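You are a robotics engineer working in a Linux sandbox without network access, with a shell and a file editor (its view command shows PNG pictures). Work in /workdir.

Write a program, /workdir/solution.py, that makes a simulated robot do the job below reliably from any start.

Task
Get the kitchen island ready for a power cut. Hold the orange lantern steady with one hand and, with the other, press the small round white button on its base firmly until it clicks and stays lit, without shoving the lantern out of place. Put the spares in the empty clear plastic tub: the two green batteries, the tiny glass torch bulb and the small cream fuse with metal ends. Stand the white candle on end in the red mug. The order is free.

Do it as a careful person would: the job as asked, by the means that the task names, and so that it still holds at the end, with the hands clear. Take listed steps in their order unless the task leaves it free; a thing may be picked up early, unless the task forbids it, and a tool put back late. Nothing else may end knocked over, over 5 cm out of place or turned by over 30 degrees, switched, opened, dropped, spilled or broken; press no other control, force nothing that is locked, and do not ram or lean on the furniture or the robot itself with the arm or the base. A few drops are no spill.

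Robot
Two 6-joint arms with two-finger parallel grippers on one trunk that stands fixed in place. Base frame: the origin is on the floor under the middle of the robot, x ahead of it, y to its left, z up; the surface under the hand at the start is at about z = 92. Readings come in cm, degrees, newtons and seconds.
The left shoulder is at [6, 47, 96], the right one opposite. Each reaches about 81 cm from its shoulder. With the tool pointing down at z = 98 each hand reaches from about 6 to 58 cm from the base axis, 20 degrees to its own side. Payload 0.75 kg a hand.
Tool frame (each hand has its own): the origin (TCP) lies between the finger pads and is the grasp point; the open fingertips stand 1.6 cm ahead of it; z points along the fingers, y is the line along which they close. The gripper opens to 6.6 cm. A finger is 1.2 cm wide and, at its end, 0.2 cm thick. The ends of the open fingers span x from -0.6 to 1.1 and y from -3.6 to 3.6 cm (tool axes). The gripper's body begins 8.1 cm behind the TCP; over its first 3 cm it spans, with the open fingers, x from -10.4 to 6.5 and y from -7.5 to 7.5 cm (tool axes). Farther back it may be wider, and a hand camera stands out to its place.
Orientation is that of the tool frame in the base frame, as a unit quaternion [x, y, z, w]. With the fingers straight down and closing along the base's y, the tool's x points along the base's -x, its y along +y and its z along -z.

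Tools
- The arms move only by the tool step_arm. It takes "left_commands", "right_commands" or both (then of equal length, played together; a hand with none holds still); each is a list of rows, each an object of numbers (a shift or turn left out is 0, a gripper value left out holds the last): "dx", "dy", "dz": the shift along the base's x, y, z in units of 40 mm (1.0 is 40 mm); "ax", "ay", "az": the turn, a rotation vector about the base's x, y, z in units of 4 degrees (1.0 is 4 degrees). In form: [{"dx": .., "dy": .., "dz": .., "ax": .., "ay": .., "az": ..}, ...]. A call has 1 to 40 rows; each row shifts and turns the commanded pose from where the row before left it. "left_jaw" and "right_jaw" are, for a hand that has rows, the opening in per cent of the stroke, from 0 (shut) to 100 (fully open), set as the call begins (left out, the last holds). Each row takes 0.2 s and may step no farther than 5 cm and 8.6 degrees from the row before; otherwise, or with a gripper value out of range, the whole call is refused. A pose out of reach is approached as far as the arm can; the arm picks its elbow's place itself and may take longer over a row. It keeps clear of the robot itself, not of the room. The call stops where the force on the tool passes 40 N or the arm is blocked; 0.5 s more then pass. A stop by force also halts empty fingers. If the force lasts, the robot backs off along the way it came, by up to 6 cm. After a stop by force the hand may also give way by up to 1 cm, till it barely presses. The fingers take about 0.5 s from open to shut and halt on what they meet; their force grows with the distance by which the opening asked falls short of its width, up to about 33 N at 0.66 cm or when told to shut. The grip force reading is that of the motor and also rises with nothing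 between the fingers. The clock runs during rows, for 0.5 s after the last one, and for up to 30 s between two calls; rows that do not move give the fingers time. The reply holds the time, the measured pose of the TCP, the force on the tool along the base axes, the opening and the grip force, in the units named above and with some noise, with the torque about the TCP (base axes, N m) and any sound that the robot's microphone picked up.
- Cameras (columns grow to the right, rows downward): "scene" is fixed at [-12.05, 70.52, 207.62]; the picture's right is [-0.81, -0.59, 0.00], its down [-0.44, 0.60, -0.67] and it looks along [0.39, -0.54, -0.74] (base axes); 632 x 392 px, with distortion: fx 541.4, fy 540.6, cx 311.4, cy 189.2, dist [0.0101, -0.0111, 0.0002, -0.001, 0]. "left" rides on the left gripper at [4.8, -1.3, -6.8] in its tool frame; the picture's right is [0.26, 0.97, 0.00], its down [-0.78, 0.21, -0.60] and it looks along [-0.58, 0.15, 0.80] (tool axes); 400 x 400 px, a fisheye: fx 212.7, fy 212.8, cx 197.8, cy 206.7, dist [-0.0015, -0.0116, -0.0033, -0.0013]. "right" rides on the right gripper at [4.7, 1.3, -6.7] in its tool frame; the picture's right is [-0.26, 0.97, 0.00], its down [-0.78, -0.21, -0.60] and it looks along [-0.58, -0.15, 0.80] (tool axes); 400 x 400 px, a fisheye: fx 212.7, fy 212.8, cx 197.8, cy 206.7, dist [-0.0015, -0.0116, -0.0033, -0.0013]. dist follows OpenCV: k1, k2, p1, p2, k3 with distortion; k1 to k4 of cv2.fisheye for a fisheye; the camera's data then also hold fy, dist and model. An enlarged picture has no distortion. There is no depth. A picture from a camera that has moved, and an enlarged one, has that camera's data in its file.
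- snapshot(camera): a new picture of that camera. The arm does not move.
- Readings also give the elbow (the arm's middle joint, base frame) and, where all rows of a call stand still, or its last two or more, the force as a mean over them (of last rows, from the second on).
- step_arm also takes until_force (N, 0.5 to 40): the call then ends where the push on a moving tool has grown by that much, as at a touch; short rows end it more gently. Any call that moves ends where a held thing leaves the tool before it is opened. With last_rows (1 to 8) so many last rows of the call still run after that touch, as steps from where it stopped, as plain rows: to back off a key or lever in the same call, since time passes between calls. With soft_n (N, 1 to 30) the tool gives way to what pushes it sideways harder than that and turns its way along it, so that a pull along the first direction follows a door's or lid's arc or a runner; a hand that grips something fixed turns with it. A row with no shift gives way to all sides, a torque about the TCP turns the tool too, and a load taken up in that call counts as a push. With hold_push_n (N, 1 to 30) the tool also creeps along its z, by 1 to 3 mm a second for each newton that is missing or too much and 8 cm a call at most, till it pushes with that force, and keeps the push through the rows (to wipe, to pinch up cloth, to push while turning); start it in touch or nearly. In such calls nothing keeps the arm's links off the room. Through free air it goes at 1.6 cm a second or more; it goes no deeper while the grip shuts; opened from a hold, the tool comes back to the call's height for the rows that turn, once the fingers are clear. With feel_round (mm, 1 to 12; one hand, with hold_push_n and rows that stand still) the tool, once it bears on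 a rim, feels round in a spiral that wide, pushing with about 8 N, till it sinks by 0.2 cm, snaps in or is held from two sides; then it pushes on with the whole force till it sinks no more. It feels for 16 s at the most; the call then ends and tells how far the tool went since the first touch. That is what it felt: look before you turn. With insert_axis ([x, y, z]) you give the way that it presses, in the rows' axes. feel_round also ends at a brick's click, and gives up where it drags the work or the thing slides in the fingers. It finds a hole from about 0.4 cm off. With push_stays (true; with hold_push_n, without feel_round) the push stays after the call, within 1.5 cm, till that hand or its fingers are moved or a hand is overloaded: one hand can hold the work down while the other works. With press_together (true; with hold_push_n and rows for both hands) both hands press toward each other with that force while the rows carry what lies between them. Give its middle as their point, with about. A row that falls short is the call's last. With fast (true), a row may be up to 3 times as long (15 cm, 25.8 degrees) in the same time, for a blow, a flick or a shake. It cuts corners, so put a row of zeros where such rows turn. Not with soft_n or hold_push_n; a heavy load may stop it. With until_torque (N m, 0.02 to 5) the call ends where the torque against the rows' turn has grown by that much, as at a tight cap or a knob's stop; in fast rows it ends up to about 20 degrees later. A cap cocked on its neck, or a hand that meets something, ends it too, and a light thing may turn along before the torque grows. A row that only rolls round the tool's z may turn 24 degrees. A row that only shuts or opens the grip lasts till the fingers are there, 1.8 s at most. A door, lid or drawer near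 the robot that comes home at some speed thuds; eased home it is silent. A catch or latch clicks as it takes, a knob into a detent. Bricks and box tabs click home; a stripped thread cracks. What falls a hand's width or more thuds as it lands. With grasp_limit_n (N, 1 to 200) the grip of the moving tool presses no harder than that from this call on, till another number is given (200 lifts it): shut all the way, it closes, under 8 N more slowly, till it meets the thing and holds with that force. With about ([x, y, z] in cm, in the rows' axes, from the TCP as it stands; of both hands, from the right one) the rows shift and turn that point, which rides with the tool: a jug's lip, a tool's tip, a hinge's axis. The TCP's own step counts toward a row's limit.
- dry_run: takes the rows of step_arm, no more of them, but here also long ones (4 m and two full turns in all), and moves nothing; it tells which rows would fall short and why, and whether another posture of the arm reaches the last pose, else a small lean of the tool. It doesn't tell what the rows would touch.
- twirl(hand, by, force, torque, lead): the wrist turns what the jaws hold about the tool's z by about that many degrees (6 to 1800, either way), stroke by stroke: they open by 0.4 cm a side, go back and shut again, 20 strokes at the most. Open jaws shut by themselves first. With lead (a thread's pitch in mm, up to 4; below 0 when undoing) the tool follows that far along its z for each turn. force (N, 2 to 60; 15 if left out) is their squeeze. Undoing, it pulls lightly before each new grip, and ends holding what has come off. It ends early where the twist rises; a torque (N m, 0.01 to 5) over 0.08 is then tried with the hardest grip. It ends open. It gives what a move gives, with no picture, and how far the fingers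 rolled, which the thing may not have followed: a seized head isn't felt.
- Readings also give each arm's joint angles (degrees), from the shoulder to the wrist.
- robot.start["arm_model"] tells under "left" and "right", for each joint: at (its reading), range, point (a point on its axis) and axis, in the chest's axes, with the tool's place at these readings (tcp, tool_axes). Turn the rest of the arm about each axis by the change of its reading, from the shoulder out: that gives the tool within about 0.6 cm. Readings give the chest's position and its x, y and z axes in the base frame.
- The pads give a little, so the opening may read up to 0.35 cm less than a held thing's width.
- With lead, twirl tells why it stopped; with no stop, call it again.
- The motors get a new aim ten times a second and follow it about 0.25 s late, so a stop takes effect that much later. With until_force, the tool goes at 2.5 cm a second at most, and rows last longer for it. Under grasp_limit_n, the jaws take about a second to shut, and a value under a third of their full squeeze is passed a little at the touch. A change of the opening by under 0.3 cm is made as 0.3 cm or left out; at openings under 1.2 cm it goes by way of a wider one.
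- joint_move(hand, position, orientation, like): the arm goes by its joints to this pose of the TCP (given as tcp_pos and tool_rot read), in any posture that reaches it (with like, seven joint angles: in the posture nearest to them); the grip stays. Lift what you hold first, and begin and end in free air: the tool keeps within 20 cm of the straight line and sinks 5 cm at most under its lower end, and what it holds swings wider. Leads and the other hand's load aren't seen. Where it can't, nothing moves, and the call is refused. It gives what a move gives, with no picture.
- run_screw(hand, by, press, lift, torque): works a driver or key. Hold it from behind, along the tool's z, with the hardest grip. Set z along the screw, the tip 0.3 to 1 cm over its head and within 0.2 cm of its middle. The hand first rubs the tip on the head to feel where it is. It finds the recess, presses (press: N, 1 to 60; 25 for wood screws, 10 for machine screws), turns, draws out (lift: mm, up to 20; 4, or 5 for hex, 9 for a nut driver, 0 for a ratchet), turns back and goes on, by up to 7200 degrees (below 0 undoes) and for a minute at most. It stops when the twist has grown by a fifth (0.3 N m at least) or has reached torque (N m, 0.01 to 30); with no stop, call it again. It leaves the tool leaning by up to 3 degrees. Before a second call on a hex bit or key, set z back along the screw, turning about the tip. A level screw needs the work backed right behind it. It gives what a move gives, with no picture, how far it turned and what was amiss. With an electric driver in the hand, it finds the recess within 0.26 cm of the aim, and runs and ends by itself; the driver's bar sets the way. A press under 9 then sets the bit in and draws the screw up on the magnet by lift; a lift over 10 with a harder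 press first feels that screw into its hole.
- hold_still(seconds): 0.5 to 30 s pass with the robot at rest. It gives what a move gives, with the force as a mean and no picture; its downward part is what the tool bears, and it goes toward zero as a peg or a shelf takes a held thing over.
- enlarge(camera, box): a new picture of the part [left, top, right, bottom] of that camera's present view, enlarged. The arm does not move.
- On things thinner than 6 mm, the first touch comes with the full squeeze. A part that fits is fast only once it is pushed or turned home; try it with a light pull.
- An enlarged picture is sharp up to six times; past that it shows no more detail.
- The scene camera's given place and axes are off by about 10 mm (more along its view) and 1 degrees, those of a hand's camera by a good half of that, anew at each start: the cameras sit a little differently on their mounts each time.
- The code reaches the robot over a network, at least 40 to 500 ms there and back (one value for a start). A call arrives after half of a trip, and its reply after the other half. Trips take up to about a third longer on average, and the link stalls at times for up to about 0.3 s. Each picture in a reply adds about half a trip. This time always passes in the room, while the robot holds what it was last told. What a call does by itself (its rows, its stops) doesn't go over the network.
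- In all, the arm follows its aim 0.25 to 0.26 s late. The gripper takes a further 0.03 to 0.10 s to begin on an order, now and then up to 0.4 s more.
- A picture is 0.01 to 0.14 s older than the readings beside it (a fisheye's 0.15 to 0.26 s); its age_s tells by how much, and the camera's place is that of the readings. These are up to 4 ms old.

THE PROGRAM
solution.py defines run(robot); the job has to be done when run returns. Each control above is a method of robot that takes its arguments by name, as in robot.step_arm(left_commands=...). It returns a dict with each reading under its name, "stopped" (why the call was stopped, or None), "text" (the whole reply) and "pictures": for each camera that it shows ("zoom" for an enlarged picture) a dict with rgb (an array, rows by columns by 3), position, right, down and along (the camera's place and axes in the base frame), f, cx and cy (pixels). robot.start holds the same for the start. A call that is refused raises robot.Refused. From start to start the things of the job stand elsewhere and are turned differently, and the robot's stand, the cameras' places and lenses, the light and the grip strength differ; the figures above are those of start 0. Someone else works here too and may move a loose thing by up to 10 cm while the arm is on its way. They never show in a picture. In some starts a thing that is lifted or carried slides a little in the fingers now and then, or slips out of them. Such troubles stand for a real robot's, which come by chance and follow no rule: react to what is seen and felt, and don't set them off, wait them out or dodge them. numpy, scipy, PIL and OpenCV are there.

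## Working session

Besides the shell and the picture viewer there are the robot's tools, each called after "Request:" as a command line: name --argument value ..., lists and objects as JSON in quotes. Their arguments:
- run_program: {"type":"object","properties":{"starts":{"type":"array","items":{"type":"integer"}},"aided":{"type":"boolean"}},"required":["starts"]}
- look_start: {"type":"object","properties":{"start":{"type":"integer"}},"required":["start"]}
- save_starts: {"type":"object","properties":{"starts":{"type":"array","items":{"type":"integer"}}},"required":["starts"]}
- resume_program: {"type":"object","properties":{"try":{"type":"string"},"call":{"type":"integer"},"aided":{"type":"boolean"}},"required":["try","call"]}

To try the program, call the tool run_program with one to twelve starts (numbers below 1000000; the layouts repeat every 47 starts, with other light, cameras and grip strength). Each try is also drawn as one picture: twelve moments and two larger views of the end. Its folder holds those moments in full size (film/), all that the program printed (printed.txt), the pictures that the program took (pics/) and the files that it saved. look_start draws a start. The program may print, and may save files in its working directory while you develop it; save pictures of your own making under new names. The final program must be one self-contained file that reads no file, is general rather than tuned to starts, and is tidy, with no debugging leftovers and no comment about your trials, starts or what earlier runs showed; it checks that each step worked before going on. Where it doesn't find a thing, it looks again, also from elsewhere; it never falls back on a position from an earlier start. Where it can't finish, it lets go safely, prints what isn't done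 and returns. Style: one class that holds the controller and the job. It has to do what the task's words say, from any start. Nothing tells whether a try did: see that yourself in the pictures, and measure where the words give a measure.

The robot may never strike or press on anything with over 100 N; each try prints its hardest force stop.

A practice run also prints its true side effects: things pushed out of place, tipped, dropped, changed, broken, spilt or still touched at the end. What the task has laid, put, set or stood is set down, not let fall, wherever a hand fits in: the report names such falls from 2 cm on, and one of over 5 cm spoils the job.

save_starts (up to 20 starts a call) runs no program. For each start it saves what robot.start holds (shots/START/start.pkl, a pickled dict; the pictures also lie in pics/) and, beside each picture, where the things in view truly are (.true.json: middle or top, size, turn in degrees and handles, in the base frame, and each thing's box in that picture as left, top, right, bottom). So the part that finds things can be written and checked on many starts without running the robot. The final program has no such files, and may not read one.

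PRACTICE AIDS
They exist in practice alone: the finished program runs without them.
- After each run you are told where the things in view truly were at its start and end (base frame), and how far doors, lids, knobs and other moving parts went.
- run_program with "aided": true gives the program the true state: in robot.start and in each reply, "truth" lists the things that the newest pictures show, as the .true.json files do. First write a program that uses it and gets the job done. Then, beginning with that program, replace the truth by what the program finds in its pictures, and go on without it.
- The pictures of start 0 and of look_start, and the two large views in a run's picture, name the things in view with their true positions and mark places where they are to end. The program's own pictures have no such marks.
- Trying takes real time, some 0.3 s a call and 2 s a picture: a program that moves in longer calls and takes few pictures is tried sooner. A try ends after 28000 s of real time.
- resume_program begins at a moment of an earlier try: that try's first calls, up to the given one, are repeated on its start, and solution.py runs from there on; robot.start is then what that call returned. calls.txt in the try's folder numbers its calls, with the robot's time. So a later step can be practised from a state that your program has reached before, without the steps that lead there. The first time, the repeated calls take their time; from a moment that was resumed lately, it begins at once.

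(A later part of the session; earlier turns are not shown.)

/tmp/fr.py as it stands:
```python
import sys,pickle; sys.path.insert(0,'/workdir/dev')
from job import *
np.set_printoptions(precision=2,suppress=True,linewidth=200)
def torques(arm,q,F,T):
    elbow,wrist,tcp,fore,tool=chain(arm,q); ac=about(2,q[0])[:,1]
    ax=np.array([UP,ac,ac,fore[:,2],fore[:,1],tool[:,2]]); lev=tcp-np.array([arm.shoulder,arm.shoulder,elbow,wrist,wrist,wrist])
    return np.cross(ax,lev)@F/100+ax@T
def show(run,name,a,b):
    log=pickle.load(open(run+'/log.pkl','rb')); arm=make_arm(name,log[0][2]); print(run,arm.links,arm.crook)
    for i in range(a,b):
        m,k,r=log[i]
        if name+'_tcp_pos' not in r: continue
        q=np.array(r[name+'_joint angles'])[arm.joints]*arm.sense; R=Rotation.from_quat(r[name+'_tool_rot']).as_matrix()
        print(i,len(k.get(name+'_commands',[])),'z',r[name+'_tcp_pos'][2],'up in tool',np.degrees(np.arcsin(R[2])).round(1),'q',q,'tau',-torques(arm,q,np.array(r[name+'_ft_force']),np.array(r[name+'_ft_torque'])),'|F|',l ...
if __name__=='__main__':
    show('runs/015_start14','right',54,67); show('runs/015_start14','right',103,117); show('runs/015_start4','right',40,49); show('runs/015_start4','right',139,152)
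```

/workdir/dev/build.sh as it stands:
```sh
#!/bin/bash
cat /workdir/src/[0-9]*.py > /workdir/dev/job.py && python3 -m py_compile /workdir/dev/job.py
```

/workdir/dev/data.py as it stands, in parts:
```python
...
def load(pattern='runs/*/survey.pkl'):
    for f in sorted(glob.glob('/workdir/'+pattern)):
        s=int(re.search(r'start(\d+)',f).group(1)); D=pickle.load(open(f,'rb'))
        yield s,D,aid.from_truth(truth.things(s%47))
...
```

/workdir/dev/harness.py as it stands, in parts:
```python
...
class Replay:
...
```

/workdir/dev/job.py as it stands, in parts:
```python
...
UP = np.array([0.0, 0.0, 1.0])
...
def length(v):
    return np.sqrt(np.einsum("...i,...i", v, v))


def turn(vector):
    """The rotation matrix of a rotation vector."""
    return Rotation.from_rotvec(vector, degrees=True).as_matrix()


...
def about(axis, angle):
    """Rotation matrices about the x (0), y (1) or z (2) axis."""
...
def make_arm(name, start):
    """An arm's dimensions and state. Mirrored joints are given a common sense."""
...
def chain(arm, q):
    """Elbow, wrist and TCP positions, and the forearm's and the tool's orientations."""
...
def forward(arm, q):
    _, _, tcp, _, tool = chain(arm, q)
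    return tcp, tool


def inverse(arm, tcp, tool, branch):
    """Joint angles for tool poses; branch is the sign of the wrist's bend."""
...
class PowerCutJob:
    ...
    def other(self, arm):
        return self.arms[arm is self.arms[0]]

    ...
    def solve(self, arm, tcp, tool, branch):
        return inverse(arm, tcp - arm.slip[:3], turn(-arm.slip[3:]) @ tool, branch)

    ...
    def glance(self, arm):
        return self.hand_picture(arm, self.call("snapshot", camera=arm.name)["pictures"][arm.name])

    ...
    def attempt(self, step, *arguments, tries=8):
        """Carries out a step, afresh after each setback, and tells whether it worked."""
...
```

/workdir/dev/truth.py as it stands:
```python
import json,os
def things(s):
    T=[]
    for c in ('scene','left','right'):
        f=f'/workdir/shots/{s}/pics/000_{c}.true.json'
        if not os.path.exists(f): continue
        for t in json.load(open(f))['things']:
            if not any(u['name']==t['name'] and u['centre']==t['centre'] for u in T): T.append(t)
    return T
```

View /workdir/runs/015_start14/film.png

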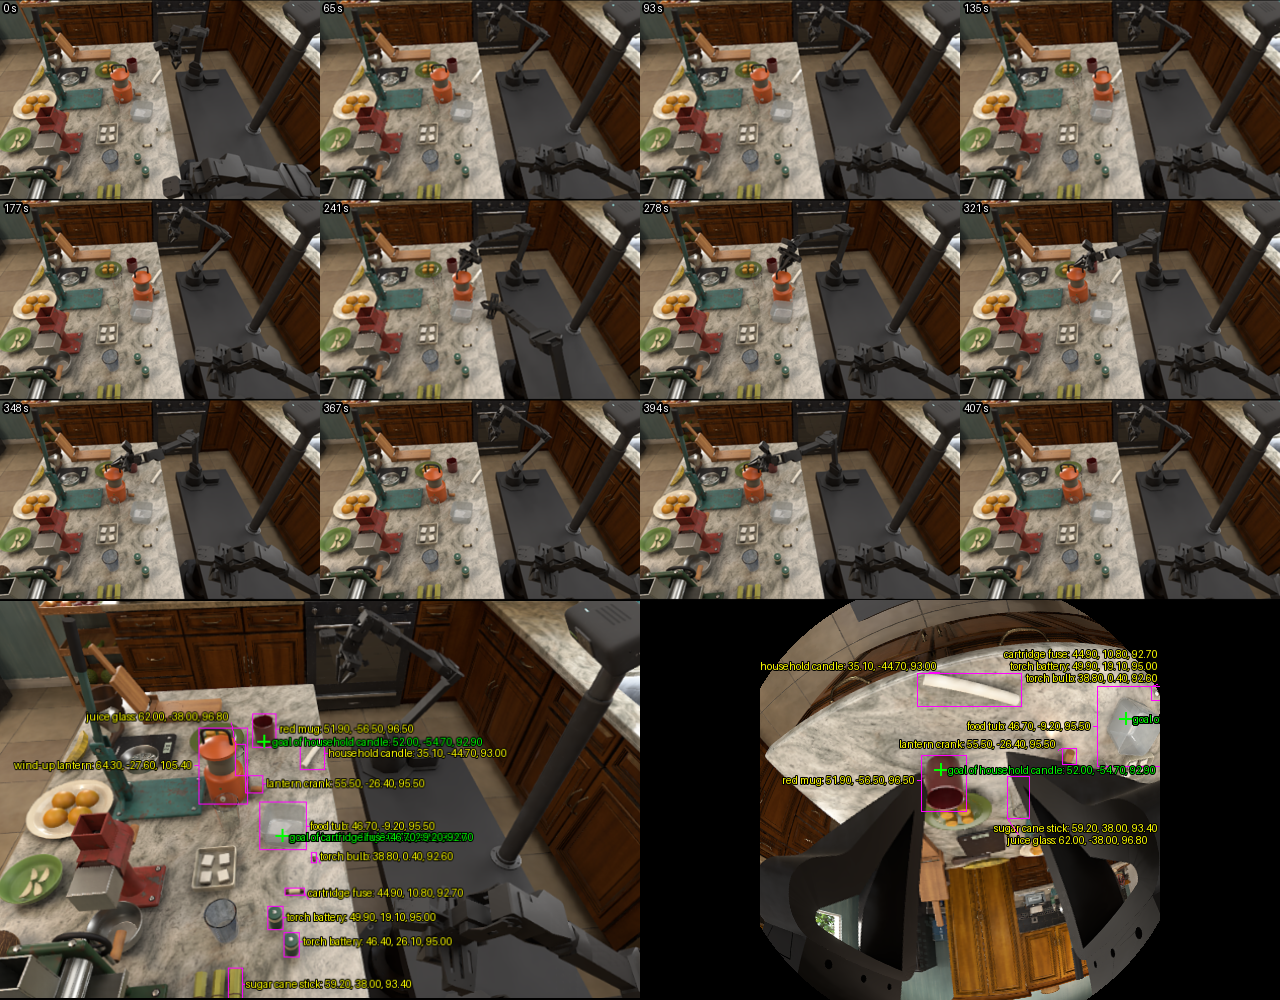

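```bash
cd /workdir; cat > /tmp/fr2.py <<'E'
import sys; sys.path.insert(0,'/tmp')
from fr import *
show('runs/015_start14','right',147,182)
show('runs/015_start4','right',36,60)
E
python3 /tmp/fr2.py
```

```text
runs/015_start14 [30.59 29.99 19.97] 11.226284717144685
147 12 z 124.87 up in tool [-57.3  -1.6 -32.7] q [ 20.8 -13.9  86.3  27.5  56.7 -33.5] tau [-0.76 -1.71 -5.38  0.75 -3.47  0.05] |F| 16.0
149 5 z 121.12 up in tool [-57.2  -1.2 -32.8] q [ 21.8 -13.   92.6  27.7  49.3 -34.6] tau [ 0.53  2.62  3.35 -0.26  1.04  0.03] |F| 9.0
151 5 z 118.41 up in tool [-57.5  -1.  -32.4] q [ 23.5 -11.2  96.3  28.2  43.2 -35.3] tau [ 0.71  2.96  3.5  -0.22  1.06  0.06] |F| 9.0
152 3 z 118.29 up in tool [-57.6  -1.2 -32.3] q [ 23.5 -11.2  96.6  28.3  42.7 -35.5] tau [ 0.83  3.27  4.19 -0.27  1.37  0.07] |F| 10.0
153 5 z 118.36 up in tool [-57.9  -1.4 -32.1] q [ 23.7 -11.2  96.6  28.   42.4 -35.2] tau [-0.33 -7.22 -8.25  1.02 -3.07 -0.02] |F| 17.0
155 4 z 119.87 up in tool [-57.   -1.3 -33. ] q [ 23.2 -10.8  92.8  26.6  46.4 -33.6] tau [ -1.67  -7.04 -12.44   1.22  -5.63  -0.05] |F| 31.0
156 2 z 120.38 up in tool [-57.   -1.4 -32.9] q [ 23.5 -10.5  91.6  25.5  46.9 -32.2] tau [ -0.45  -7.25 -12.39   1.42  -5.43  -0.11] |F| 31.0
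157 31 z 120.19 up in tool [-56.5  -0.3 -33.5] q [ 31.7  12.1  64.1 -36.1  59.   42.9] tau [  2.76  -7.55 -11.99  -2.01  -6.86  -0.02] |F| 38.0
158 2 z 119.32 up in tool [-57.1  -1.2 -32.8] q [ 31.8  12.1  66.1 -38.7  58.2  45.3] tau [-2.21 -5.15  0.78 -0.66  2.74 -0.04] |F| 21.0
159 2 z 119.42 up in tool [-57.   -0.9 -33. ] q [ 31.8  12.1  65.9 -38.   58.1  44.8] tau [  0.13 -10.81  -9.43  -2.07  -3.15   0.07] |F| 22.0
161 5 z 118.57 up in tool [-57.3  -0.8 -32.7] q [ 31.6  11.7  68.3 -38.9  56.3  46.3] tau [-2.97 -4.55  3.02 -0.41  4.26 -0.14] |F| 29.0
162 5 z 118.59 up in tool [-57.4  -0.8 -32.6] q [ 31.5  11.6  68.6 -39.2  56.1  46.7] tau [-2.09  1.73  4.93  0.63  3.29 -0.04] |F| 18.0
164 3 z 118.56 up in tool [-57.3  -0.8 -32.7] q [ 31.5  11.6  68.6 -39.2  56.3  46.7] tau [-0.22  0.56  0.79  0.07  0.23 -0.02] |F| 3.0
165 5 z 122.21 up in tool [-57.9  -0.5 -32.1] q [ 33.2  10.1  63.8 -38.5  61.8  44.2] tau [ 1.17 -4.04 -3.58 -0.51 -1.13  0.02] |F| 10.0
166 4 z 124.76 up in tool [-57.5  -1.  -32.4] q [ 34.6   9.7  59.  -37.4  66.8  40.9] tau [ 0.63 -4.4  -3.77 -0.71 -1.17  0.02] |F| 10.0
168 15 z 120.71 up in tool [-20.6   0.2 -69.4] q [ -0.7 -35.6  94.4   0.5 100.6  -0.5] tau [-0.33  0.54  3.79 -0.3   2.43 -0.07] |F| 12.0
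170 16 z 124.22 up in tool [-69.6   0.8 -20.4] q [ 34.5   5.9  72.7 -50.6  49.9  54.7] tau [ 2.71 -0.06 -4.28 -0.64 -3.75 -0.06] |F| 19.0
172 5 z 120.96 up in tool [-70.6   0.5 -19.4] q [ 33.3   8.4  76.2 -56.1  46.1  61.8] tau [-0.98  3.46  3.52  0.69  0.96 -0.06] |F| 9.0
174 5 z 118.37 up in tool [-70.6   0.5 -19.4] q [ 31.6  10.9  77.7 -58.6  42.6  65.4] tau [-0.8   2.92  3.02  0.56  0.72 -0.08] |F| 8.0
175 3 z 118.3 up in tool [-70.3   0.1 -19.7] q [ 31.6  10.9  77.8 -58.4  42.5  64.7] tau [-0.91  3.59  2.85  0.59  0.47  0.06] |F| 7.0
176 5 z 118.32 up in tool [-70.2   0.4 -19.8] q [ 31.4  10.9  77.6 -57.6  42.2  64.2] tau [-1.29 -8.58 -5.99 -1.48 -0.77  0.17] |F| 14.0
178 4 z 119.9 up in tool [-69.4   0.9 -20.6] q [ 31.6  11.2  73.8 -53.9  44.8  60.2] tau [  3.61  -7.37 -11.71  -2.18  -5.47   0.15] |F| 35.0
179 2 z 120.43 up in tool [-70.5   0.8 -19.4] q [ 31.7  11.2  73.4 -55.3  45.   61. ] tau [ 0.85 -8.81 -7.93 -2.21 -2.5  -0.2 ] |F| 17.0
180 5 z 118.66 up in tool [-68.6  -0.7 -21.3] q [ 32.5  10.2  77.1 -55.4  44.5  61.2] tau [ 1.95 -1.53 -5.25 -1.01 -2.99  0.06] |F| 19.0
181 0 z 118.65 up in tool [-68.6  -0.5 -21.4] q [ 32.5  10.2  77.1 -55.4  44.5  61.3] tau [ 1.11  0.21 -1.79 -0.43 -1.7  -0.04] |F| 8.0
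runs/015_start4 [30.59 30.   19.98] 11.2283369596311
36 22 z 122.07 up in tool [ -1.4  62.2 -27.8] q [ 61.1  20.   52.  -64.1 101.1 163.9] tau [ 1.89  1.24 -0.77 -0.03 -1.99  0.06] |F| 10.0
38 5 z 119.59 up in tool [ -1.9  61.9 -28. ] q [ 57.5  18.5  59.3 -62.4  95.  166.5] tau [-4.77 -1.53  3.36  0.64  4.61  0.03] |F| 26.0
39 2 z 119.89 up in tool [ -2.1  63.  -26.9] q [ 57.5  18.4  59.3 -63.5  95.7 166.9] tau [-2.38 -2.8   0.24 -0.69  2.49  0.03] |F| 11.0
41 5 z 118.19 up in tool [ -1.4  61.9 -28. ] q [ 54.   18.1  62.5 -61.7  91.  168.2] tau [-4.29 -1.58  3.37  0.76  4.44  0.04] |F| 25.0
42 2 z 118.31 up in tool [ -1.8  62.6 -27.3] q [ 53.7  17.9  63.  -62.4  90.6 168.1] tau [-4.52 -1.5   3.44  0.52  4.41 -0.03] |F| 25.0
43 3 z 118.52 up in tool [ -1.7  63.2 -26.7] q [ 53.7  17.6  63.4 -62.9  90.3 168.1] tau [-3.77 -1.39  3.41  0.9   4.37  0.11] |F| 24.0
44 5 z 118.54 up in tool [ -1.7  63.2 -26.7] q [ 53.7  17.5  63.5 -63.   90.1 167.9] tau [-2.67 -6.76 -1.71 -1.41  2.45  0.12] |F| 17.0
46 5 z 119.92 up in tool [ -2.4  61.8 -28. ] q [ 53.8  18.4  58.6 -61.8  92.8 164.1] tau [ 4.95 -5.72 -8.44 -2.98 -5.55  0.09] |F| 36.0
47 2 z 120.26 up in tool [ -1.7  62.3 -27.7] q [ 53.8  19.1  57.2 -62.3  93.1 164.1] tau [ 5.19 -5.65 -8.28 -3.32 -5.61  0.19] |F| 36.0
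48 40 z 118.6 up in tool [ -3.5  62.1 -27.7] q [ 53.7  18.2  61.8 -61.7  89.2 164.3] tau [ 4.33 -1.34 -5.09 -1.7  -4.48 -0.05] |F| 26.0
49 0 z 118.6 up in tool [ -3.6  62.  -27.8] q [ 53.8  18.3  61.6 -61.7  89.4 164.2] tau [ 3.69 -1.59 -4.82 -1.66 -4.02 -0.06] |F| 24.0
51 2 z 118.61 up in tool [ -3.3  62.6 -27.2] q [ 53.9  18.2  62.1 -62.3  89.1 164.9] tau [-3.83 -1.78  2.86  0.6   3.97  0.07] |F| 23.0
52 5 z 118.55 up in tool [ -3.3  62.9 -26.9] q [ 53.8  18.1  62.4 -62.5  89.1 165.2] tau [0.35 5.41 3.06 1.69 0.01 0.04] |F| 10.0
54 3 z 118.57 up in tool [ -3.3  62.9 -26.9] q [ 53.9  18.1  62.4 -62.6  89.2 165.2] tau [ 0.4  -0.47 -0.77 -0.34 -0.38 -0.03] |F| 4.0
55 5 z 119.67 up in tool [ -3.9  62.2 -27.4] q [ 58.4  19.3  58.2 -63.   94.9 163.9] tau [ 3.48  0.2  -3.51 -1.22 -4.   -0.03] |F| 23.0
56 5 z 121.55 up in tool [ -3.7  62.5 -27.3] q [ 61.6  19.2  54.8 -64.1  99.  162.3] tau [-0.08 -3.48 -1.88 -1.38  0.47  0.03] |F| 8.0
58 22 z 121.16 up in tool [-22.    0.8 -68. ] q [ -0.3 -34.4  93.2   0.2  99.3   1.8] tau [-0.31  0.35  3.95 -0.28  2.68 -0.06] |F| 13.0
```

```bash
cd /workdir; cat > /tmp/fr3.py <<'E'
import sys,pickle,glob; sys.path.insert(0,'/workdir/dev')
from job import *
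np.set_printoptions(precision=2,suppress=True,linewidth=200)
D=[]
for run in sorted(glob.glob('runs/01[1-5]_*')):
    try: log=pickle.load(open(run+'/log.pkl','rb'))
    except Exception as e: continue
    for name in('left','right'):
        arm=make_arm(name,log[0][2]); last=None
        for i,(m,k,r) in enumerate(log):
            if name+'_tcp_pos' not in r: continue
            q=np.array(r[name+'_joint angles'])[arm.joints]*arm.sense
            rows=k.get(name+'_commands',[])
            if last is not None and m=='step_arm' and 2<=len(rows) and not r.get('stopped'):
                D.append(dict(run=run,name=name,i=i,n=len(rows),q=q,dq=q-last,F=np.array(r[name+'_ft_force']),T=np.array(r[name+'_ft_torque']),w=r[name+'_width'],ff=r[name+'_finger_force'],arm=arm))
            last=q
pickle.dump(D,open('/tmp/D.pkl','wb')); print(len(D))
E
python3 /tmp/fr3.py; cat > /tmp/fr4.py <<'E'
import sys,pickle; sys.path.insert(0,'/workdir/dev')
from job import *
np.set_printoptions(precision=2,suppress=True,linewidth=200)
D=pickle.load(open('/tmp/D.pkl','rb'))
def J(arm,q):
    elbow,wrist,tcp,fore,tool=chain(arm,q); ac=about(2,q[0])[:,1]
    ax=np.array([UP,ac,ac,fore[:,2],fore[:,1],tool[:,2]]); lev=(tcp-np.array([arm.shoulder,arm.shoulder,elbow,wrist,wrist,wrist]))/100
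    return np.cross(ax,lev),ax
S=[d for d in D if d['ff']<3 and d['n']<=9 and np.abs(d['dq'][1:3]).min()>0.6 and abs(d['dq'][0])>0.4]
print(len(S))
def A(h,d):
    v,w=J(d['arm'],d['q'])
    if h=='H1': return np.c_[np.linalg.inv(v[:3]),np.zeros((3,3))]
    if h=='H2': return np.linalg.inv(np.c_[v,w])[:3]
    if h[0]=='pinv': return np.linalg.solve(v.T@v+h[1]**2*np.eye(3),v.T)
    if h[0]=='damp':
        M=np.c_[v,w*h[2]]; return np.linalg.solve(M.T@M+h[1]**2*np.eye(6),M.T)[:3]
for h in ['H1','H2',('pinv',0),('pinv',0.05),('pinv',0.1),('damp',0.02,1),('damp',0.05,1),('damp',0.1,1),('damp',0.02,0.1),('damp',0.05,0.1)]:
    X=np.vstack([ (lambda a,s,r:np.c_[a*s,a[:,1]*s[1]*r,a[:,2]*s[2]*r])(A(h,d),np.clip(d['dq']/0.5,-1,1),length((forward(d['arm'],d['q'])[0]-d['arm'].shoulder)[:2])/50-1) for d in S]); y=np.concatenate([d['F'] for d in S])
    c=np.linalg.lstsq(X,y,rcond=None)[0]; print(h,c,'rms',np.std(X@c-y).round(2),'of',np.std(y).round(2))
E
python3 /tmp/fr4.py
```

```text
1013
168
H1 [-0.53 -1.85 -2.59 -0.    0.    0.   -4.1   2.83] rms 4.17 of 10.04
H2 [-0.24 -2.1  -1.47 -0.28 -0.45 -0.01 -1.6   1.32] rms 2.93 of 10.04
('pinv', 0) [-0.55 -2.53 -5.41 -0.77 -0.55  0.   -2.15  5.  ] rms 4.16 of 10.04
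('pinv', 0.05) [-0.56 -2.62 -5.64 -0.78 -0.58 -0.   -2.35  4.73] rms 4.14 of 10.04
('pinv', 0.1) [-0.58 -2.89 -6.33 -0.83 -0.68  0.   -2.86  3.97] rms 4.11 of 10.04
('damp', 0.02, 1) [-0.25 -2.17 -1.55 -0.28 -0.45 -0.01 -1.71  1.23] rms 2.89 of 10.04
('damp', 0.05, 1) [-0.29 -2.46 -1.94 -0.29 -0.43  0.   -2.16  0.82] rms 2.81 of 10.04
('damp', 0.1, 1) [-0.44 -3.19 -3.21 -0.34 -0.14  0.06 -2.93 -0.15] rms 2.97 of 10.04
('damp', 0.02, 0.1) [-0.27 -2.3  -1.82 -0.43 -0.45 -0.01 -1.81  1.03] rms 2.82 of 10.04
('damp', 0.05, 0.1) [-0.48 -2.88 -3.03 -1.19  0.15  0.11 -2.45  0.96] rms 2.99 of 10.04
```

```bash
cd /workdir; cat > /tmp/fr5.py <<'E'
exec(open('/tmp/fr4.py').read().split("for h in")[0])
L=[d for d in D if d['ff']>25 and 0.6<d['w']<1.2 and forward(d['arm'],d['q'])[0][2]>118.9 and np.abs(d['dq']).max()>0.3]
print(len(L))
X=[];y=[]
for d in L:
    a=A('H2',d); s=np.clip(d['dq']/0.3,-1,1)
    if d['n']>12: continue
    X.append(np.c_[(a*s)[:,:5],-UP]); y.append(d['F'])
X=np.vstack(X);y=np.concatenate(y); c=np.linalg.lstsq(X,y,rcond=None)[0]; print(c,np.std(X@c-y))
for d in L:
    v,w=J(d['arm'],d['q']); e,wr,tcp,_,_=chain(d['arm'],d['q'])
    Ff=d['F']+5.8*UP
    tau=v@Ff+w@np.cross((wr-tcp)/100,Ff)
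    print(d['run'][5:],d['name'][0],d['i'],d['n'],'q',d['q'].round(0),'dq',d['dq'].round(1),'F',d['F'].round(0),'T',d['T'],'tau@wrist',tau[:3].round(1))
E
python3 /tmp/fr5.py
```

```text
168
36
[-0.27 -3.11 -1.79 -0.5  -0.12  9.8 ] 5.8373026149422635
011_start28 r 35 5 q [  38.   21.   45.   10.   77. -137.] dq [ 0.1  0.  -0.5  0.   0.1  0.2] F [  3.   1. -16.] T [-0.01  0.3   0.04] tau@wrist [-0.5  5.6  3.2]
012_start18 r 26 3 q [ 33.  23.  41.  -3.  73. -44.] dq [ 0.1  0.2 -0.4 -0.1  0.4  0. ] F [-22. -16. -13.] T [ 0.23 -0.33  0.03] tau@wrist [-0.4 -7.1 -1.5]
012_start18 r 31 5 q [ 33.  23.  42.  -3.  73. -44.] dq [-0.1 -0.3  0.5  0.2 -0.4 -0.1] F [18. 12. 29.] T [-0.33  0.23 -0.11] tau@wrist [ 0.  -7.5 -6.8]
012_start18 r 32 5 q [ 33.  23.  41.  -3.  74. -44.] dq [ 0.   0.1 -0.2  0.   0.4  0.1] F [-18. -13.   2.] T [ 0.28 -0.52 -0.06] tau@wrist [ -0.5 -11.6  -4.8]
015_start14 r 58 4 q [ 34.   7.  80. -60.  44.  66.] dq [ 0.2 -0.1 -3.3  3.   1.8 -3.9] F [ -5.  -6. -23.] T [-0.05 -0.23  0.37] tau@wrist [-0.8  4.5  5. ]
015_start14 r 59 2 q [ 34.   7.  80. -60.  45.  66.] dq [ 0.1  0.  -0.5 -0.2  0.1  0. ] F [ -5.  -6. -22.] T [ 0.28 -0.03  0.35] tau@wrist [-0.8  4.2  4.7]
015_start14 r 60 18 q [ 39. -22. 112. -40.  25.  43.] dq [  4.7 -29.5  31.9  19.9 -19.4 -23.5] F [14. 13. -4.] T [-0.34  0.31 -0.3 ] tau@wrist [ 0.3  5.3 -0.6]
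015_start14 r 61 2 q [ 39. -23. 113. -41.  24.  43.] dq [ 0.2 -0.5  1.5 -0.4 -1.6  0.7] F [15. 12. -4.] T [-0.18  0.35 -0.19] tau@wrist [-0.1  5.2 -0.6]
015_start14 r 107 3 q [ 38. -14.  98. -24.  37.  27.] dq [ 0.2  0.1 -3.6  3.3  3.8 -4.2] F [-12. -10. -25.] T [ 0.2  -0.4   0.16] tau@wrist [-0.1  0.2  5.2]
015_start14 r 108 2 q [ 38. -14.  97. -24.  38.  27.] dq [-0.2  0.3 -1.  -0.5  0.4  0.3] F [-12.  -9. -24.] T [ 0.23 -0.28  0.14] tau@wrist [0.1 0.1 4.8]
015_start14 r 109 26 q [ 20. -16. 100.  36.  43. -42.] dq [-17.6  -2.    2.6  60.4   5.1 -69.7] F [ -8.   0. -19.] T [ 0.01 -0.28 -0.3 ] tau@wrist [0.8 1.2 3.6]
015_start14 r 110 2 q [ 20. -16. 102.  37.  43. -44.] dq [-0.1 -0.5  1.6  1.3  0.  -1.6] F [18.  7. -0.] T [-0.33  0.39  0.3 ] tau@wrist [ 0.2  4.9 -1.1]
015_start14 r 111 2 q [ 20. -17. 102.  38.  42. -44.] dq [-0.2 -0.6  0.4  0.8 -0.4 -0.5] F [18.  6. -2.] T [-0.14  0.37  0.29] tau@wrist [-0.1  5.5 -0.5]
015_start14 r 113 5 q [ 20. -18. 104.  40.  40. -47.] dq [-0.2 -0.8  2.6  2.3 -2.1 -2.8] F [16.  7.  1.] T [-0.49  0.43  0.33] tau@wrist [ 0.2  3.8 -1.7]
015_start14 r 114 5 q [ 20. -18. 105.  41.  40. -48.] dq [-0.1  0.   0.2  0.5 -0.1 -0.4] F [11.  3. 12.] T [-0.31  0.22  0.25] tau@wrist [-0.2 -0.9 -5. ]
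015_start14 r 155 4 q [ 23. -11.  93.  27.  46. -34.] dq [-0.5  0.4 -3.8 -1.4  4.   1.6] F [-17.  -6. -26.] T [ 0.21 -0.25 -0.15] tau@wrist [ 0.4 -0.3  5.1]
015_start14 r 156 2 q [ 24. -10.  92.  26.  47. -32.] dq [ 0.3  0.3 -1.2 -1.1  0.5  1.4] F [-15.  -8. -26.] T [ 0.29 -0.23 -0.15] tau@wrist [-0.3 -0.   5.1]
015_start14 r 157 31 q [ 32.  12.  64. -36.  59.  43.] dq [  8.2  22.6 -27.5 -61.6  12.1  75.1] F [-23. -15. -26.] T [ 0.21 -0.16  0.31] tau@wrist [-0.3 -1.1  4.1]
015_start14 r 158 2 q [ 32.  12.  66. -39.  58.  45.] dq [ 0.1  0.   2.  -2.6 -0.8  2.4] F [18. 12.  1.] T [-0.02  0.55 -0.21] tau@wrist [ 0.1  4.7 -0.6]
015_start14 r 159 2 q [ 32.  12.  66. -38.  58.  45.] dq [ 0.   0.  -0.2  0.7 -0.1 -0.5] F [ -4.  -2. -22.] T [-0.11 -0.1  -0.03] tau@wrist [0.3 5.1 4.4]
015_start14 r 178 4 q [ 32.  11.  74. -54.  45.  60.] dq [ 0.2  0.3 -3.8  3.7  2.6 -4. ] F [-20. -15. -24.] T [-0.05 -0.25  0.36] tau@wrist [-0.8 -0.2  4.8]
015_start14 r 179 2 q [ 32.  11.  73. -55.  45.  61.] dq [ 0.1  0.  -0.4 -1.4  0.2  0.8] F [ -3.  -2. -17.] T [ 0.16  0.42 -0.27] tau@wrist [-0.1  3.4  3.2]
015_start14 r 202 3 q [ 32.  13.  75. -63.  44.  69.] dq [ 0.2  0.7 -3.4  3.2  1.9 -4.6] F [-17. -11. -19.] T [-0.12 -0.11  0.06] tau@wrist [-0.1 -0.1  3.8]
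015_start14 r 203 2 q [ 32.  13.  74. -63.  44.  68.] dq [ 0.   0.  -0.7  0.3  0.  -0.9] F [ -4.  -4. -22.] T [ 0.07 -0.03  0.09] tau@wrist [-0.5  4.9  4.6]
015_start14 r 230 5 q [ 31.  15.  72. -64.  44.  69.] dq [ 0.2  0.5 -3.7  3.9  1.8 -5.4] F [-20. -14. -22.] T [-0.03 -0.26  0.36] tau@wrist [-0.8 -0.2  4.5]
015_start14 r 231 2 q [ 31.  15.  71. -63.  44.  68.] dq [ 0.   0.  -1.   1.3  0.  -1.5] F [ -4.  -3. -22.] T [-0.06 -0.23  0.3 ] tau@wrist [-0.2  5.5  4.7]
015_start4 r 46 5 q [ 54.  18.  59. -62.  93. 164.] dq [ 0.1  0.9 -4.9  1.2  2.7 -3.8] F [-13. -21. -26.] T [-0.15 -0.32  0.28] tau@wrist [-0.8  0.6  4.2]
015_start4 r 47 2 q [ 54.  19.  57. -62.  93. 164.] dq [ 0.   0.7 -1.4 -0.5  0.3  0. ] F [-13. -22. -26.] T [0.07 0.12 0.39] tau@wrist [-1.2  0.5  4. ]
015_start4 r 74 4 q [ 55.  24.  54. -69.  98. 164.] dq [-0.1  1.4 -5.4  0.2  2.4 -4. ] F [-15. -23. -24.] T [0.28 0.02 0.35] tau@wrist [-0.5  0.1  3.6]
015_start4 r 78 3 q [ 55.  22.  59. -69.  94. 167.] dq [ 0.  -0.8  1.9 -0.7 -0.9  1.6] F [13. 18.  9.] T [-0.1   0.14 -0.4 ] tau@wrist [-0.  -0.3 -3.4]
015_start4 r 102 3 q [ 53.  18.  58. -62.  96. 162.] dq [ 0.2  1.3 -4.8 -0.2  2.1 -4. ] F [-15. -21. -25.] T [0.16 0.07 0.35] tau@wrist [-0.2  0.2  4. ]
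015_start4 r 103 2 q [ 53.  18.  58. -62.  97. 162.] dq [ 0.   0.  -0.8 -0.2  0.4 -0.1] F [ -2.  -6. -23.] T [0.11 0.11 0.4 ] tau@wrist [-0.7  5.4  4.5]
015_start4 r 143 4 q [ 10.  -0.  88.  62.  66. 104.] dq [ 0.3  0.  -3.5 -3.4  1.6  4.6] F [ -4.  -2. -22.] T [ 0.06 -0.12 -0.2 ] tau@wrist [-0.3  4.2  4.7]
015_start4 r 144 2 q [ 10.  -0.  87.  64.  66. 104.] dq [ 0.  -0.1 -1.   1.2  0.4  0.1] F [ -7.   1. -21.] T [-0.44 -0.18 -0.37] tau@wrist [0.7 3.4 4.5]
015_start4 r 145 5 q [ 14.  -0.  89.  61.  56. 109.] dq [ 4.1  0.   1.9 -2.4 -9.9  4.4] F [22.  4. -6.] T [-0.06  0.26  0.35] tau@wrist [-0.5  6.9  0.1]
015_start4 r 146 2 q [ 15.  -2.  91.  62.  54. 108.] dq [ 0.6 -1.3  2.   0.7 -1.6 -0.8] F [25.  4. -3.] T [-0.49  0.24  0.34] tau@wrist [-0.6  6.8 -0.6]
```

```bash
cd /workdir; cat > /tmp/rows.py <<'E'
import sys,pickle; sys.path.insert(0,'/workdir/dev')
from job import *
np.set_printoptions(precision=2,suppress=True,linewidth=200)
log=pickle.load(open(sys.argv[1]+'/log.pkl','rb')); name=sys.argv[2]; arm=make_arm(name,log[0][2])
for i in map(int,sys.argv[3:]):
    j=i-1
    while name+'_tcp_pos' not in log[j][2]: j-=1
    r=log[j][2]; p=np.array(r[name+'_tcp_pos']); R=Rotation.from_quat(r[name+'_tool_rot']).as_matrix(); q=np.array(r[name+'_joint angles'])[arm.joints]*arm.sense
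    print('call',i,'from',q,'F',r[name+'_ft_force'],'t',r['time'],'->',log[i][2]['time'])
    for row in log[i][1][name+'_commands'][:12]:
        d=4*np.array([row.get(c,0) for c in('dx','dy','dz','ax','ay','az')]); p=p+d[:3]; R=turn(d[3:])@R
        print('  ',d,inverse(arm,p,R,np.sign(q[4]))-q)
    print(log[i][2]['text'][:900])
E
python3 /tmp/rows.py runs/015_start14 right 179 180 204 | cut -c1-700; python3 /tmp/rows.py runs/015_start4 right 48 | cut -c1-300 | head -16
```

```text
call 179 from [ 31.6  11.2  73.8 -53.9  44.8  60.2] F [-20.5, -14.9, -24.1] t 316.7 -> 318.0
   [-0.78 -0.6   2.44  0.51 -2.69 -0.23] [ 0.03 -2.18 -0.13 -1.27 -0.04  0.49]
   [0. 0. 0. 0. 0. 0.] [ 0.03 -2.18 -0.13 -1.27 -0.04  0.49]
time: 318.0
left_tcp_pos: [24.63, 41.43, 120.75]
left_tool_rot: [0.123, 0.978, -0.037, 0.166]
left_ft_force: [0.7, 0.1, 1.3]
left_ft_torque: [0.01, -0.02, -0.01]
left_width: 0.0
left_finger_force: 25.3
left_joint angles: [15.0, -35.8, 0.0, 94.1, 1.6, 102.2, 1.2]
left_elbow: [-6.31, 50.29, 123.81]
right_tcp_pos: [60.08, -27.27, 120.43]
right_tool_rot: [0.051, 0.815, -0.028, 0.577]
right_ft_force: [-3.1, -2.2, -16.8]
right_ft_torque: [0.16, 0.42, -0.27]
right_width: 0.95
right_finger_force: 32.6
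right_joint angles: [31.7, 11.2, 0.0, 73.4, -55.3, 45.0, 61.0]
right_elbow: [15.91, -40.9, 124.3]
right joints allow a turn about the tool's z of: [110.0, -230.0]
chest position: [0.01, -0.01, 95.99]
chest axes: [[1.0, 0.0, -0.0002], [0.0, 1.0, 0.0001], [0.0002, -0.0001, 1.0]]
call 180 from [ 31.7  11.2  73.4 -55.3  45.   61. ] F [-3.1, -2.2, -16.8] t 318.0 -> 319.5
   [-0.04  0.18  0.02  0.1   0.17  0.7 ] [-0.08 -0.06 -0.03  0.76 -0.57 -0.72]
   [-0.8   0.11 -0.86 -0.71  0.78  0.48] [ 0.5  -1.4   3.01 -0.04 -0.9   0.13]
   [-0.8   0.16 -0.09 -0.02  0.05  0.56] [ 1.08 -2.84  5.1  -0.56 -1.22  0.86]
   [-0.8   0.15 -0.09 -0.02  0.05  0.56] [ 1.69 -4.24  7.11 -1.06 -1.49  1.56]
   [0. 0. 0. 0. 0. 0.] [ 1.69 -4.24  7.11 -1.06 -1.49  1.56]
time: 319.5
left_tcp_pos: [24.63, 41.43, 120.75]
left_tool_rot: [0.123, 0.978, -0.037, 0.166]
left_ft_force: [1.2, -0.4, 4.4]
left_ft_torque: [0.12, 0.33, -0.01]
left_width: 0.0
left_finger_force: 26.2
left_joint angles: [15.0, -35.8, 0.0, 94.1, 1.6, 102.2, 1.2]
left_elbow: [-6.31, 50.29, 123.81]
right_tcp_pos: [59.19, -26.74, 118.66]
right_tool_rot: [0.036, 0.825, -0.032, 0.563]
right_ft_force: [-14.0, -9.4, -9.6]
right_ft_torque: [0.02, 0.0, 0.22]
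right_width: 0.95
right_finger_force: 32.8
right_joint angles: [32.5, 10.2, 0.0, 77.1, -55.4, 44.5, 61.2]
right_elbow: [15.4, -41.0, 124.5]
right joints allow a turn about the tool's z of: [110.0, -230.0]
chest position: [-0.01, 0.0, 95.99]
chest axes: [[1.0, 0.0, -0.0001], [0.0, 1.0, 0.0], [0.0001, 0.0, 1.0]]
stops so far: 1, the hardest at 40 N
stopped in row 5 (right hand): the force on the tool passed its limit at 40 N (the readings are f
call 204 from [ 32.2  12.8  73.9 -62.6  44.1  68.2] F [-4.3, -4.0, -21.5] t 350.3 -> 351.8
   [-0.16 -0.13  0.33  0.28 -0.21 -0.13] [-0.06 -0.41  0.01  0.1   0.06  0.08]
   [-0.75  0.17 -0.81 -0.69  0.61  1.  ] [ 0.37 -1.86  3.25 -0.69 -0.86  0.86]
   [-0.78  0.1  -0.09 -0.04  0.04  0.78] [ 0.8  -3.41  5.53 -1.18 -1.48  1.51]
   [-0.78  0.1  -0.09 -0.04  0.04  0.78] [ 1.25 -4.92  7.71 -1.64 -2.05  2.12]
   [-0.78  0.1  -0.09 -0.04  0.04  0.78] [ 1.71 -6.4   9.82 -2.07 -2.58  2.68]
   [0. 0. 0. 0. 0. 0.] [ 1.71 -6.4   9.82 -2.07 -2.58  2.68]
time: 351.8
left_tcp_pos: [24.65, 41.42, 120.7]
left_tool_rot: [0.123, 0.978, -0.038, 0.167]
left_ft_force: [-0.4, -0.1, 0.0]
left_ft_torque: [0.02, 0.08, -0.04]
left_width: 0.0
left_finger_force: 26.3
left_joint angles: [15.0, -35.9, 0.0, 94.3, 1.7, 102.0, 1.2]
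left_elbow: [-6.31, 50.29, 123.81]
right_tcp_pos: [60.28, -26.88, 118.63]
right_tool_rot: [0.053, 0.804, -0.039, 0.591]
right_ft_force: [-14.1, -10.3, -8.8]
right_ft_torque: [0.05, 0.04, 0.28]
right_width: 0.95
right_finger_force: 32.7
right_joint angles: [32.6, 11.9, 0.0, 77.2, -63.1, 43.7, 69.1]
right_elbow: [16.09, -40.51, 124.1]
right joints allow a turn about the tool's z of: [100.0, -240.0]
chest position: [-0.01, -0.01, 95.99]
chest axes: [[1.0, 0.0, 0.0], [0.0, 1.0, 0.0001], [0.0, -0.0001, 1.0]]
stops so far: 2, the hardest at 40 N
stopped in row 5 (right hand): the force on the tool passed its limit at 40 N (the readings
call 48 from [ 53.8  19.1  57.2 -62.3  93.1 164.1] F [-12.6, -21.6, -25.5] t 117.0 -> 118.5
   [-0.44 -0.66  1.25  0.98 -1.24  0.55] [ 0.09 -2.23  1.16 -0.27 -0.65  0.26]
   [-0.03  0.14 -0.2   0.16  0.56  2.23] [ 0.01 -3.61  3.25  0.81 -2.74 -0.28]
   [ 0.03 -0.04  0.   -0.14 -0.07  1.88] [-0.13 -5.    5.34  1.17 -4.8  -0.68]
   [-0.03  0.02 -0.02 -0.11 -0.07  1.95] [-0.2  -6.38  7.44  1.52 -6.87 -1.07]
   [ 0.02  0.01  0.02 -0.15 -0.07  1.97] [-0.36 -7.65  9.27  1.89 -8.94 -1.69]
   [-0.    0.02  0.   -0.14 -0.08  1.96] [ -0.52  -8.92  11.11   2.25 -11.01  -2.3 ]
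   [-0.03  0.02 -0.01 -0.12 -0.09  1.95] [ -0.68 -10.19  12.94   2.62 -13.09  -2.91]
   [ 0.02  0.01  0.02 -0.15 -0.06  1.97] [ -0.93 -11.36  14.56   3.05 -15.17  -3.74]
   [-0.01  0.02  0.01 -0.14 -0.09  1.96] [ -1.19 -12.54  16.17   3.48 -17.26  -4.56]
   [-0.03  0.02 -0.   -0.12 -0.11  1.95] [ -1.44 -13.71  17.79   3.91 -19.35  -5.38]
   [ 0.01  0.01  0.01 -0.15 -0.06  1.97] [ -1.8  -14.79  19.21   4.47 -21.46  -6.44]
   [-0.01  0.02  0.01 -0.14 -0.1   1.96] [ -2.16 -15.87  20.64   5.03 -23.57  -7.49]
time: 118.5
left_tcp_pos: [25.97, 47.37, 120.04]
left_tool_rot: [0.012, 0.985, 0.015, 0.171]
```

```bash
cd /workdir; dev/build.sh; (OMP_NUM_THREADS=1 python3 dev/feas.py $(seq 0 2 33) > /tmp/f0.txt &  OMP_NUM_THREADS=1 python3 dev/feas.py $(seq 1 2 33) > /tmp/f1.txt; wait); sort -n /tmp/f0.txt /tmp/f1.txt
```

```text
 0 e30 1s L[50.4 -5.7]166 shift 0.0 turn 68 left 2.0 bend 103/74  [r 12/12 lift2 2.2]
 1 e35 2s L[55. -3.]-120 shift 0.0 turn 0 left 2.5 bend 102/61 
 2 e30 9s L[ 48.9 -12.1]57 shift 0.0 turn 174 left 2.0 bend 94/82  [r 19/30 lift2 2.5] [r 11/11 lift2 1.2]
 3 e33 2s L[55.7 -4. ]176 shift 2.9 turn 64 left 2.1 bend 103/68  [r 9/11 lift2 3.0] [r 2/2 lift2 1.1]
 4 e30 23s L[ 48.1 -21.1]67 shift 0.0 turn 138 left 2.9 bend 84/96  [r 24/24 lift2 3.3]
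 5 e35 2s L[50.2  7.1]-100 shift 0.0 turn 0 right 4.0 bend 68/69 
 6 e45 17s L[64.3 -9.8]-77 shift 0.0 turn 0 left 12.5 bend 55/54 
 7 e39 6s L[61.2  9. ]178 shift 1.5 turn 103 right 4.8 bend 77/62  [l 8/18 lift2 3.1] [l 7/10 lift2 2.6] [l 3/3 lift2 2.5]
 8 e38 1s L[54.9 -1. ]3 shift 0.0 turn 0 right 4.5 bend 95/54 
 9 e39 17s L[57.8 -8.6]4 shift 0.0 turn -131 left 2.6 bend 88/65  [r 9/22 lift2 2.6] [r 10/13 lift2 2.8] [r 3/3 lift2 1.5]
10 e34 3s L[ 50.5 -12.4]-44 shift 0.0 turn -72 left 2.2 bend 89/83  [r 12/12 lift2 2.2]
11 e35 1s L[55.1 -4.6]-174 shift 0.0 turn 0 left 4.0 bend 91/52 
12 e30 9s L[ 48.6 -18.8]138 shift 0.0 turn 74 left 2.6 bend 84/82  [r 13/13 lift2 1.8]
13 e30 1s L[ 49.5 -10.9]-70 shift 0.0 turn 0 left 5.4 bend 61/74 
14 e30 2s L[ 58.  -26.7]176 shift 13.8 turn 55 left 4.0 bend 75/103  [r 14/14 lift2 0.8]
15 e46 2s L[52.7 -5.7]-114 shift 0.0 turn 0 left 2.1 bend 94/67 
16 e34 26s L[ 53.  -19.8]109 shift 0.0 turn 93 left 4.0 bend 76/80  [r 16/16 lift2 2.2]
17 e30 11s L[ 46.1 -19.3]122 shift 0.0 turn 76 left 2.5 bend 89/95  [r 13/13 lift2 1.8]
18 e34 2s L[ 55.2 -17.1]-110 shift 0.0 turn 0 left 4.4 bend 70/71 
19 e34 3s L[ 54.1 -10.4]58 shift 6.9 turn -68 right 4.6 bend 119/55  [r 12/12 lift2 0.9]
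20 e38 1s L[56.8  4.1]-120 shift 0.0 turn 0 right 6.4 bend 58/59 
21 e34 23s L[ 53.4 -14.8]-4 shift 0.0 turn -122 left 2.6 bend 80/83  [r 16/21 lift2 2.5] [r 5/5 lift2 1.2]
22 e30 6s L[ 48.4 -12.6]66 shift 0.0 turn 165 left 2.0 bend 91/86  [r 19/28 lift2 2.4] [r 9/9 lift2 0.9]
23 e34 1s L[ 49.7 -10.5]-1 shift 0.0 turn 0 right 9.1 bend 117/49 
24 e30 10s L[ 48.2 -18.6]106 shift 0.0 turn 106 left 2.6 bend 85/86  [r 18/18 lift2 2.1]
25 e30 1s L[46.8 -8.3]-148 shift 0.0 turn 0 left 2.2 bend 107/85 
26 e35 21s L[ 52.1 -21.4]98 shift 0.6 turn 110 left 3.8 bend 76/86  [r 19/19 lift2 2.3]
27 e34 19s L[ 53.  -18.4]172 shift 0.0 turn 36 left 3.3 bend 81/80  [r 6/6 lift2 0.9]
28 e30 1s L[ 48.6 -10.5]-177 shift 0.0 turn 0 left 3.5 bend 86/76 
29 e43 29s L[62.1 -1.6]-35 shift 5.3 turn -90 left 2.6 bend 96/58  STUCK
30 e30 27s L[ 48.8 -20.5]146 shift 0.0 turn 66 left 2.9 bend 83/91  [r 11/11 lift2 1.3]
31 e34 1s L[56.4 -5. ]-174 shift 1.9 turn 55 left 2.2 bend 98/62  [r 10/10 lift2 2.2]
32 e33 1s L[47.6 -2.1]24 shift 0.0 turn 0 right 6.3 bend 64/67 
33 e35 1s L[56.3 -4.3]-174 shift 0.0 turn 0 left 8.2 bend 80/61 
```

```bash
cd /workdir; cat > /tmp/dump.py <<'E'
import sys,pickle,os; sys.path.insert(0,'/workdir/dev')
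import trace_job, harness, job, copy, contextlib, io
from job import *
out=[]
class D(trace_job.Traced):
    def confirm(s,thing,views,**k):
        T=[t for t in s.truth if t.kind=='lantern']
        b=copy.copy(thing)
        try: super().confirm(thing,views,**k)
        finally:
            for v in views: v.cues={}
            out.append(dict(n=s.robot.n,before=b,after=copy.copy(thing),views=views,true=T[0] if T else None,things=copy.deepcopy(s.things)))
    def find_button(s,arm,L,tool):
        h=s.other(arm).held; sp=h.spheres; h.spheres=np.zeros((0,4))
        n=s.robot.n; v=s.glance(arm); s.robot.n=n; h.spheres=sp
        out.append(dict(n=n,button=True,before=copy.copy(L),views=[v],true=[t for t in s.truth if t.kind=='lantern'][0]))
        return super().find_button(arm,L,tool)
    def say(s,*a): pass
run=sys.argv[1]
os.chdir('/tmp')
j=D(harness.Replay('/workdir/'+run))
j.robot.t=0
try:
  with contextlib.redirect_stdout(io.StringIO()):
    j.attempt(j.survey); j.attempt(j.light_lantern,tries=3); j.attempt(j.restore_lantern,tries=3)
except harness.End as e: print(e)
print(run,len(out),j.robot.n,len(j.robot.log))
pickle.dump(out,open('/tmp/conf_'+run.split('start')[1]+'.pkl','wb'))
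E
export OMP_NUM_THREADS=1; (python3 /tmp/dump.py runs/015_start14; python3 /tmp/dump.py runs/015_start1) & (python3 /tmp/dump.py runs/015_start4; python3 /tmp/dump.py runs/015_start33); wait
```

```text
runs/015_start14 32 232 248
runs/015_start1 15 99 105
runs/015_start4 19 157 164
runs/015_start33 14 94 100
```

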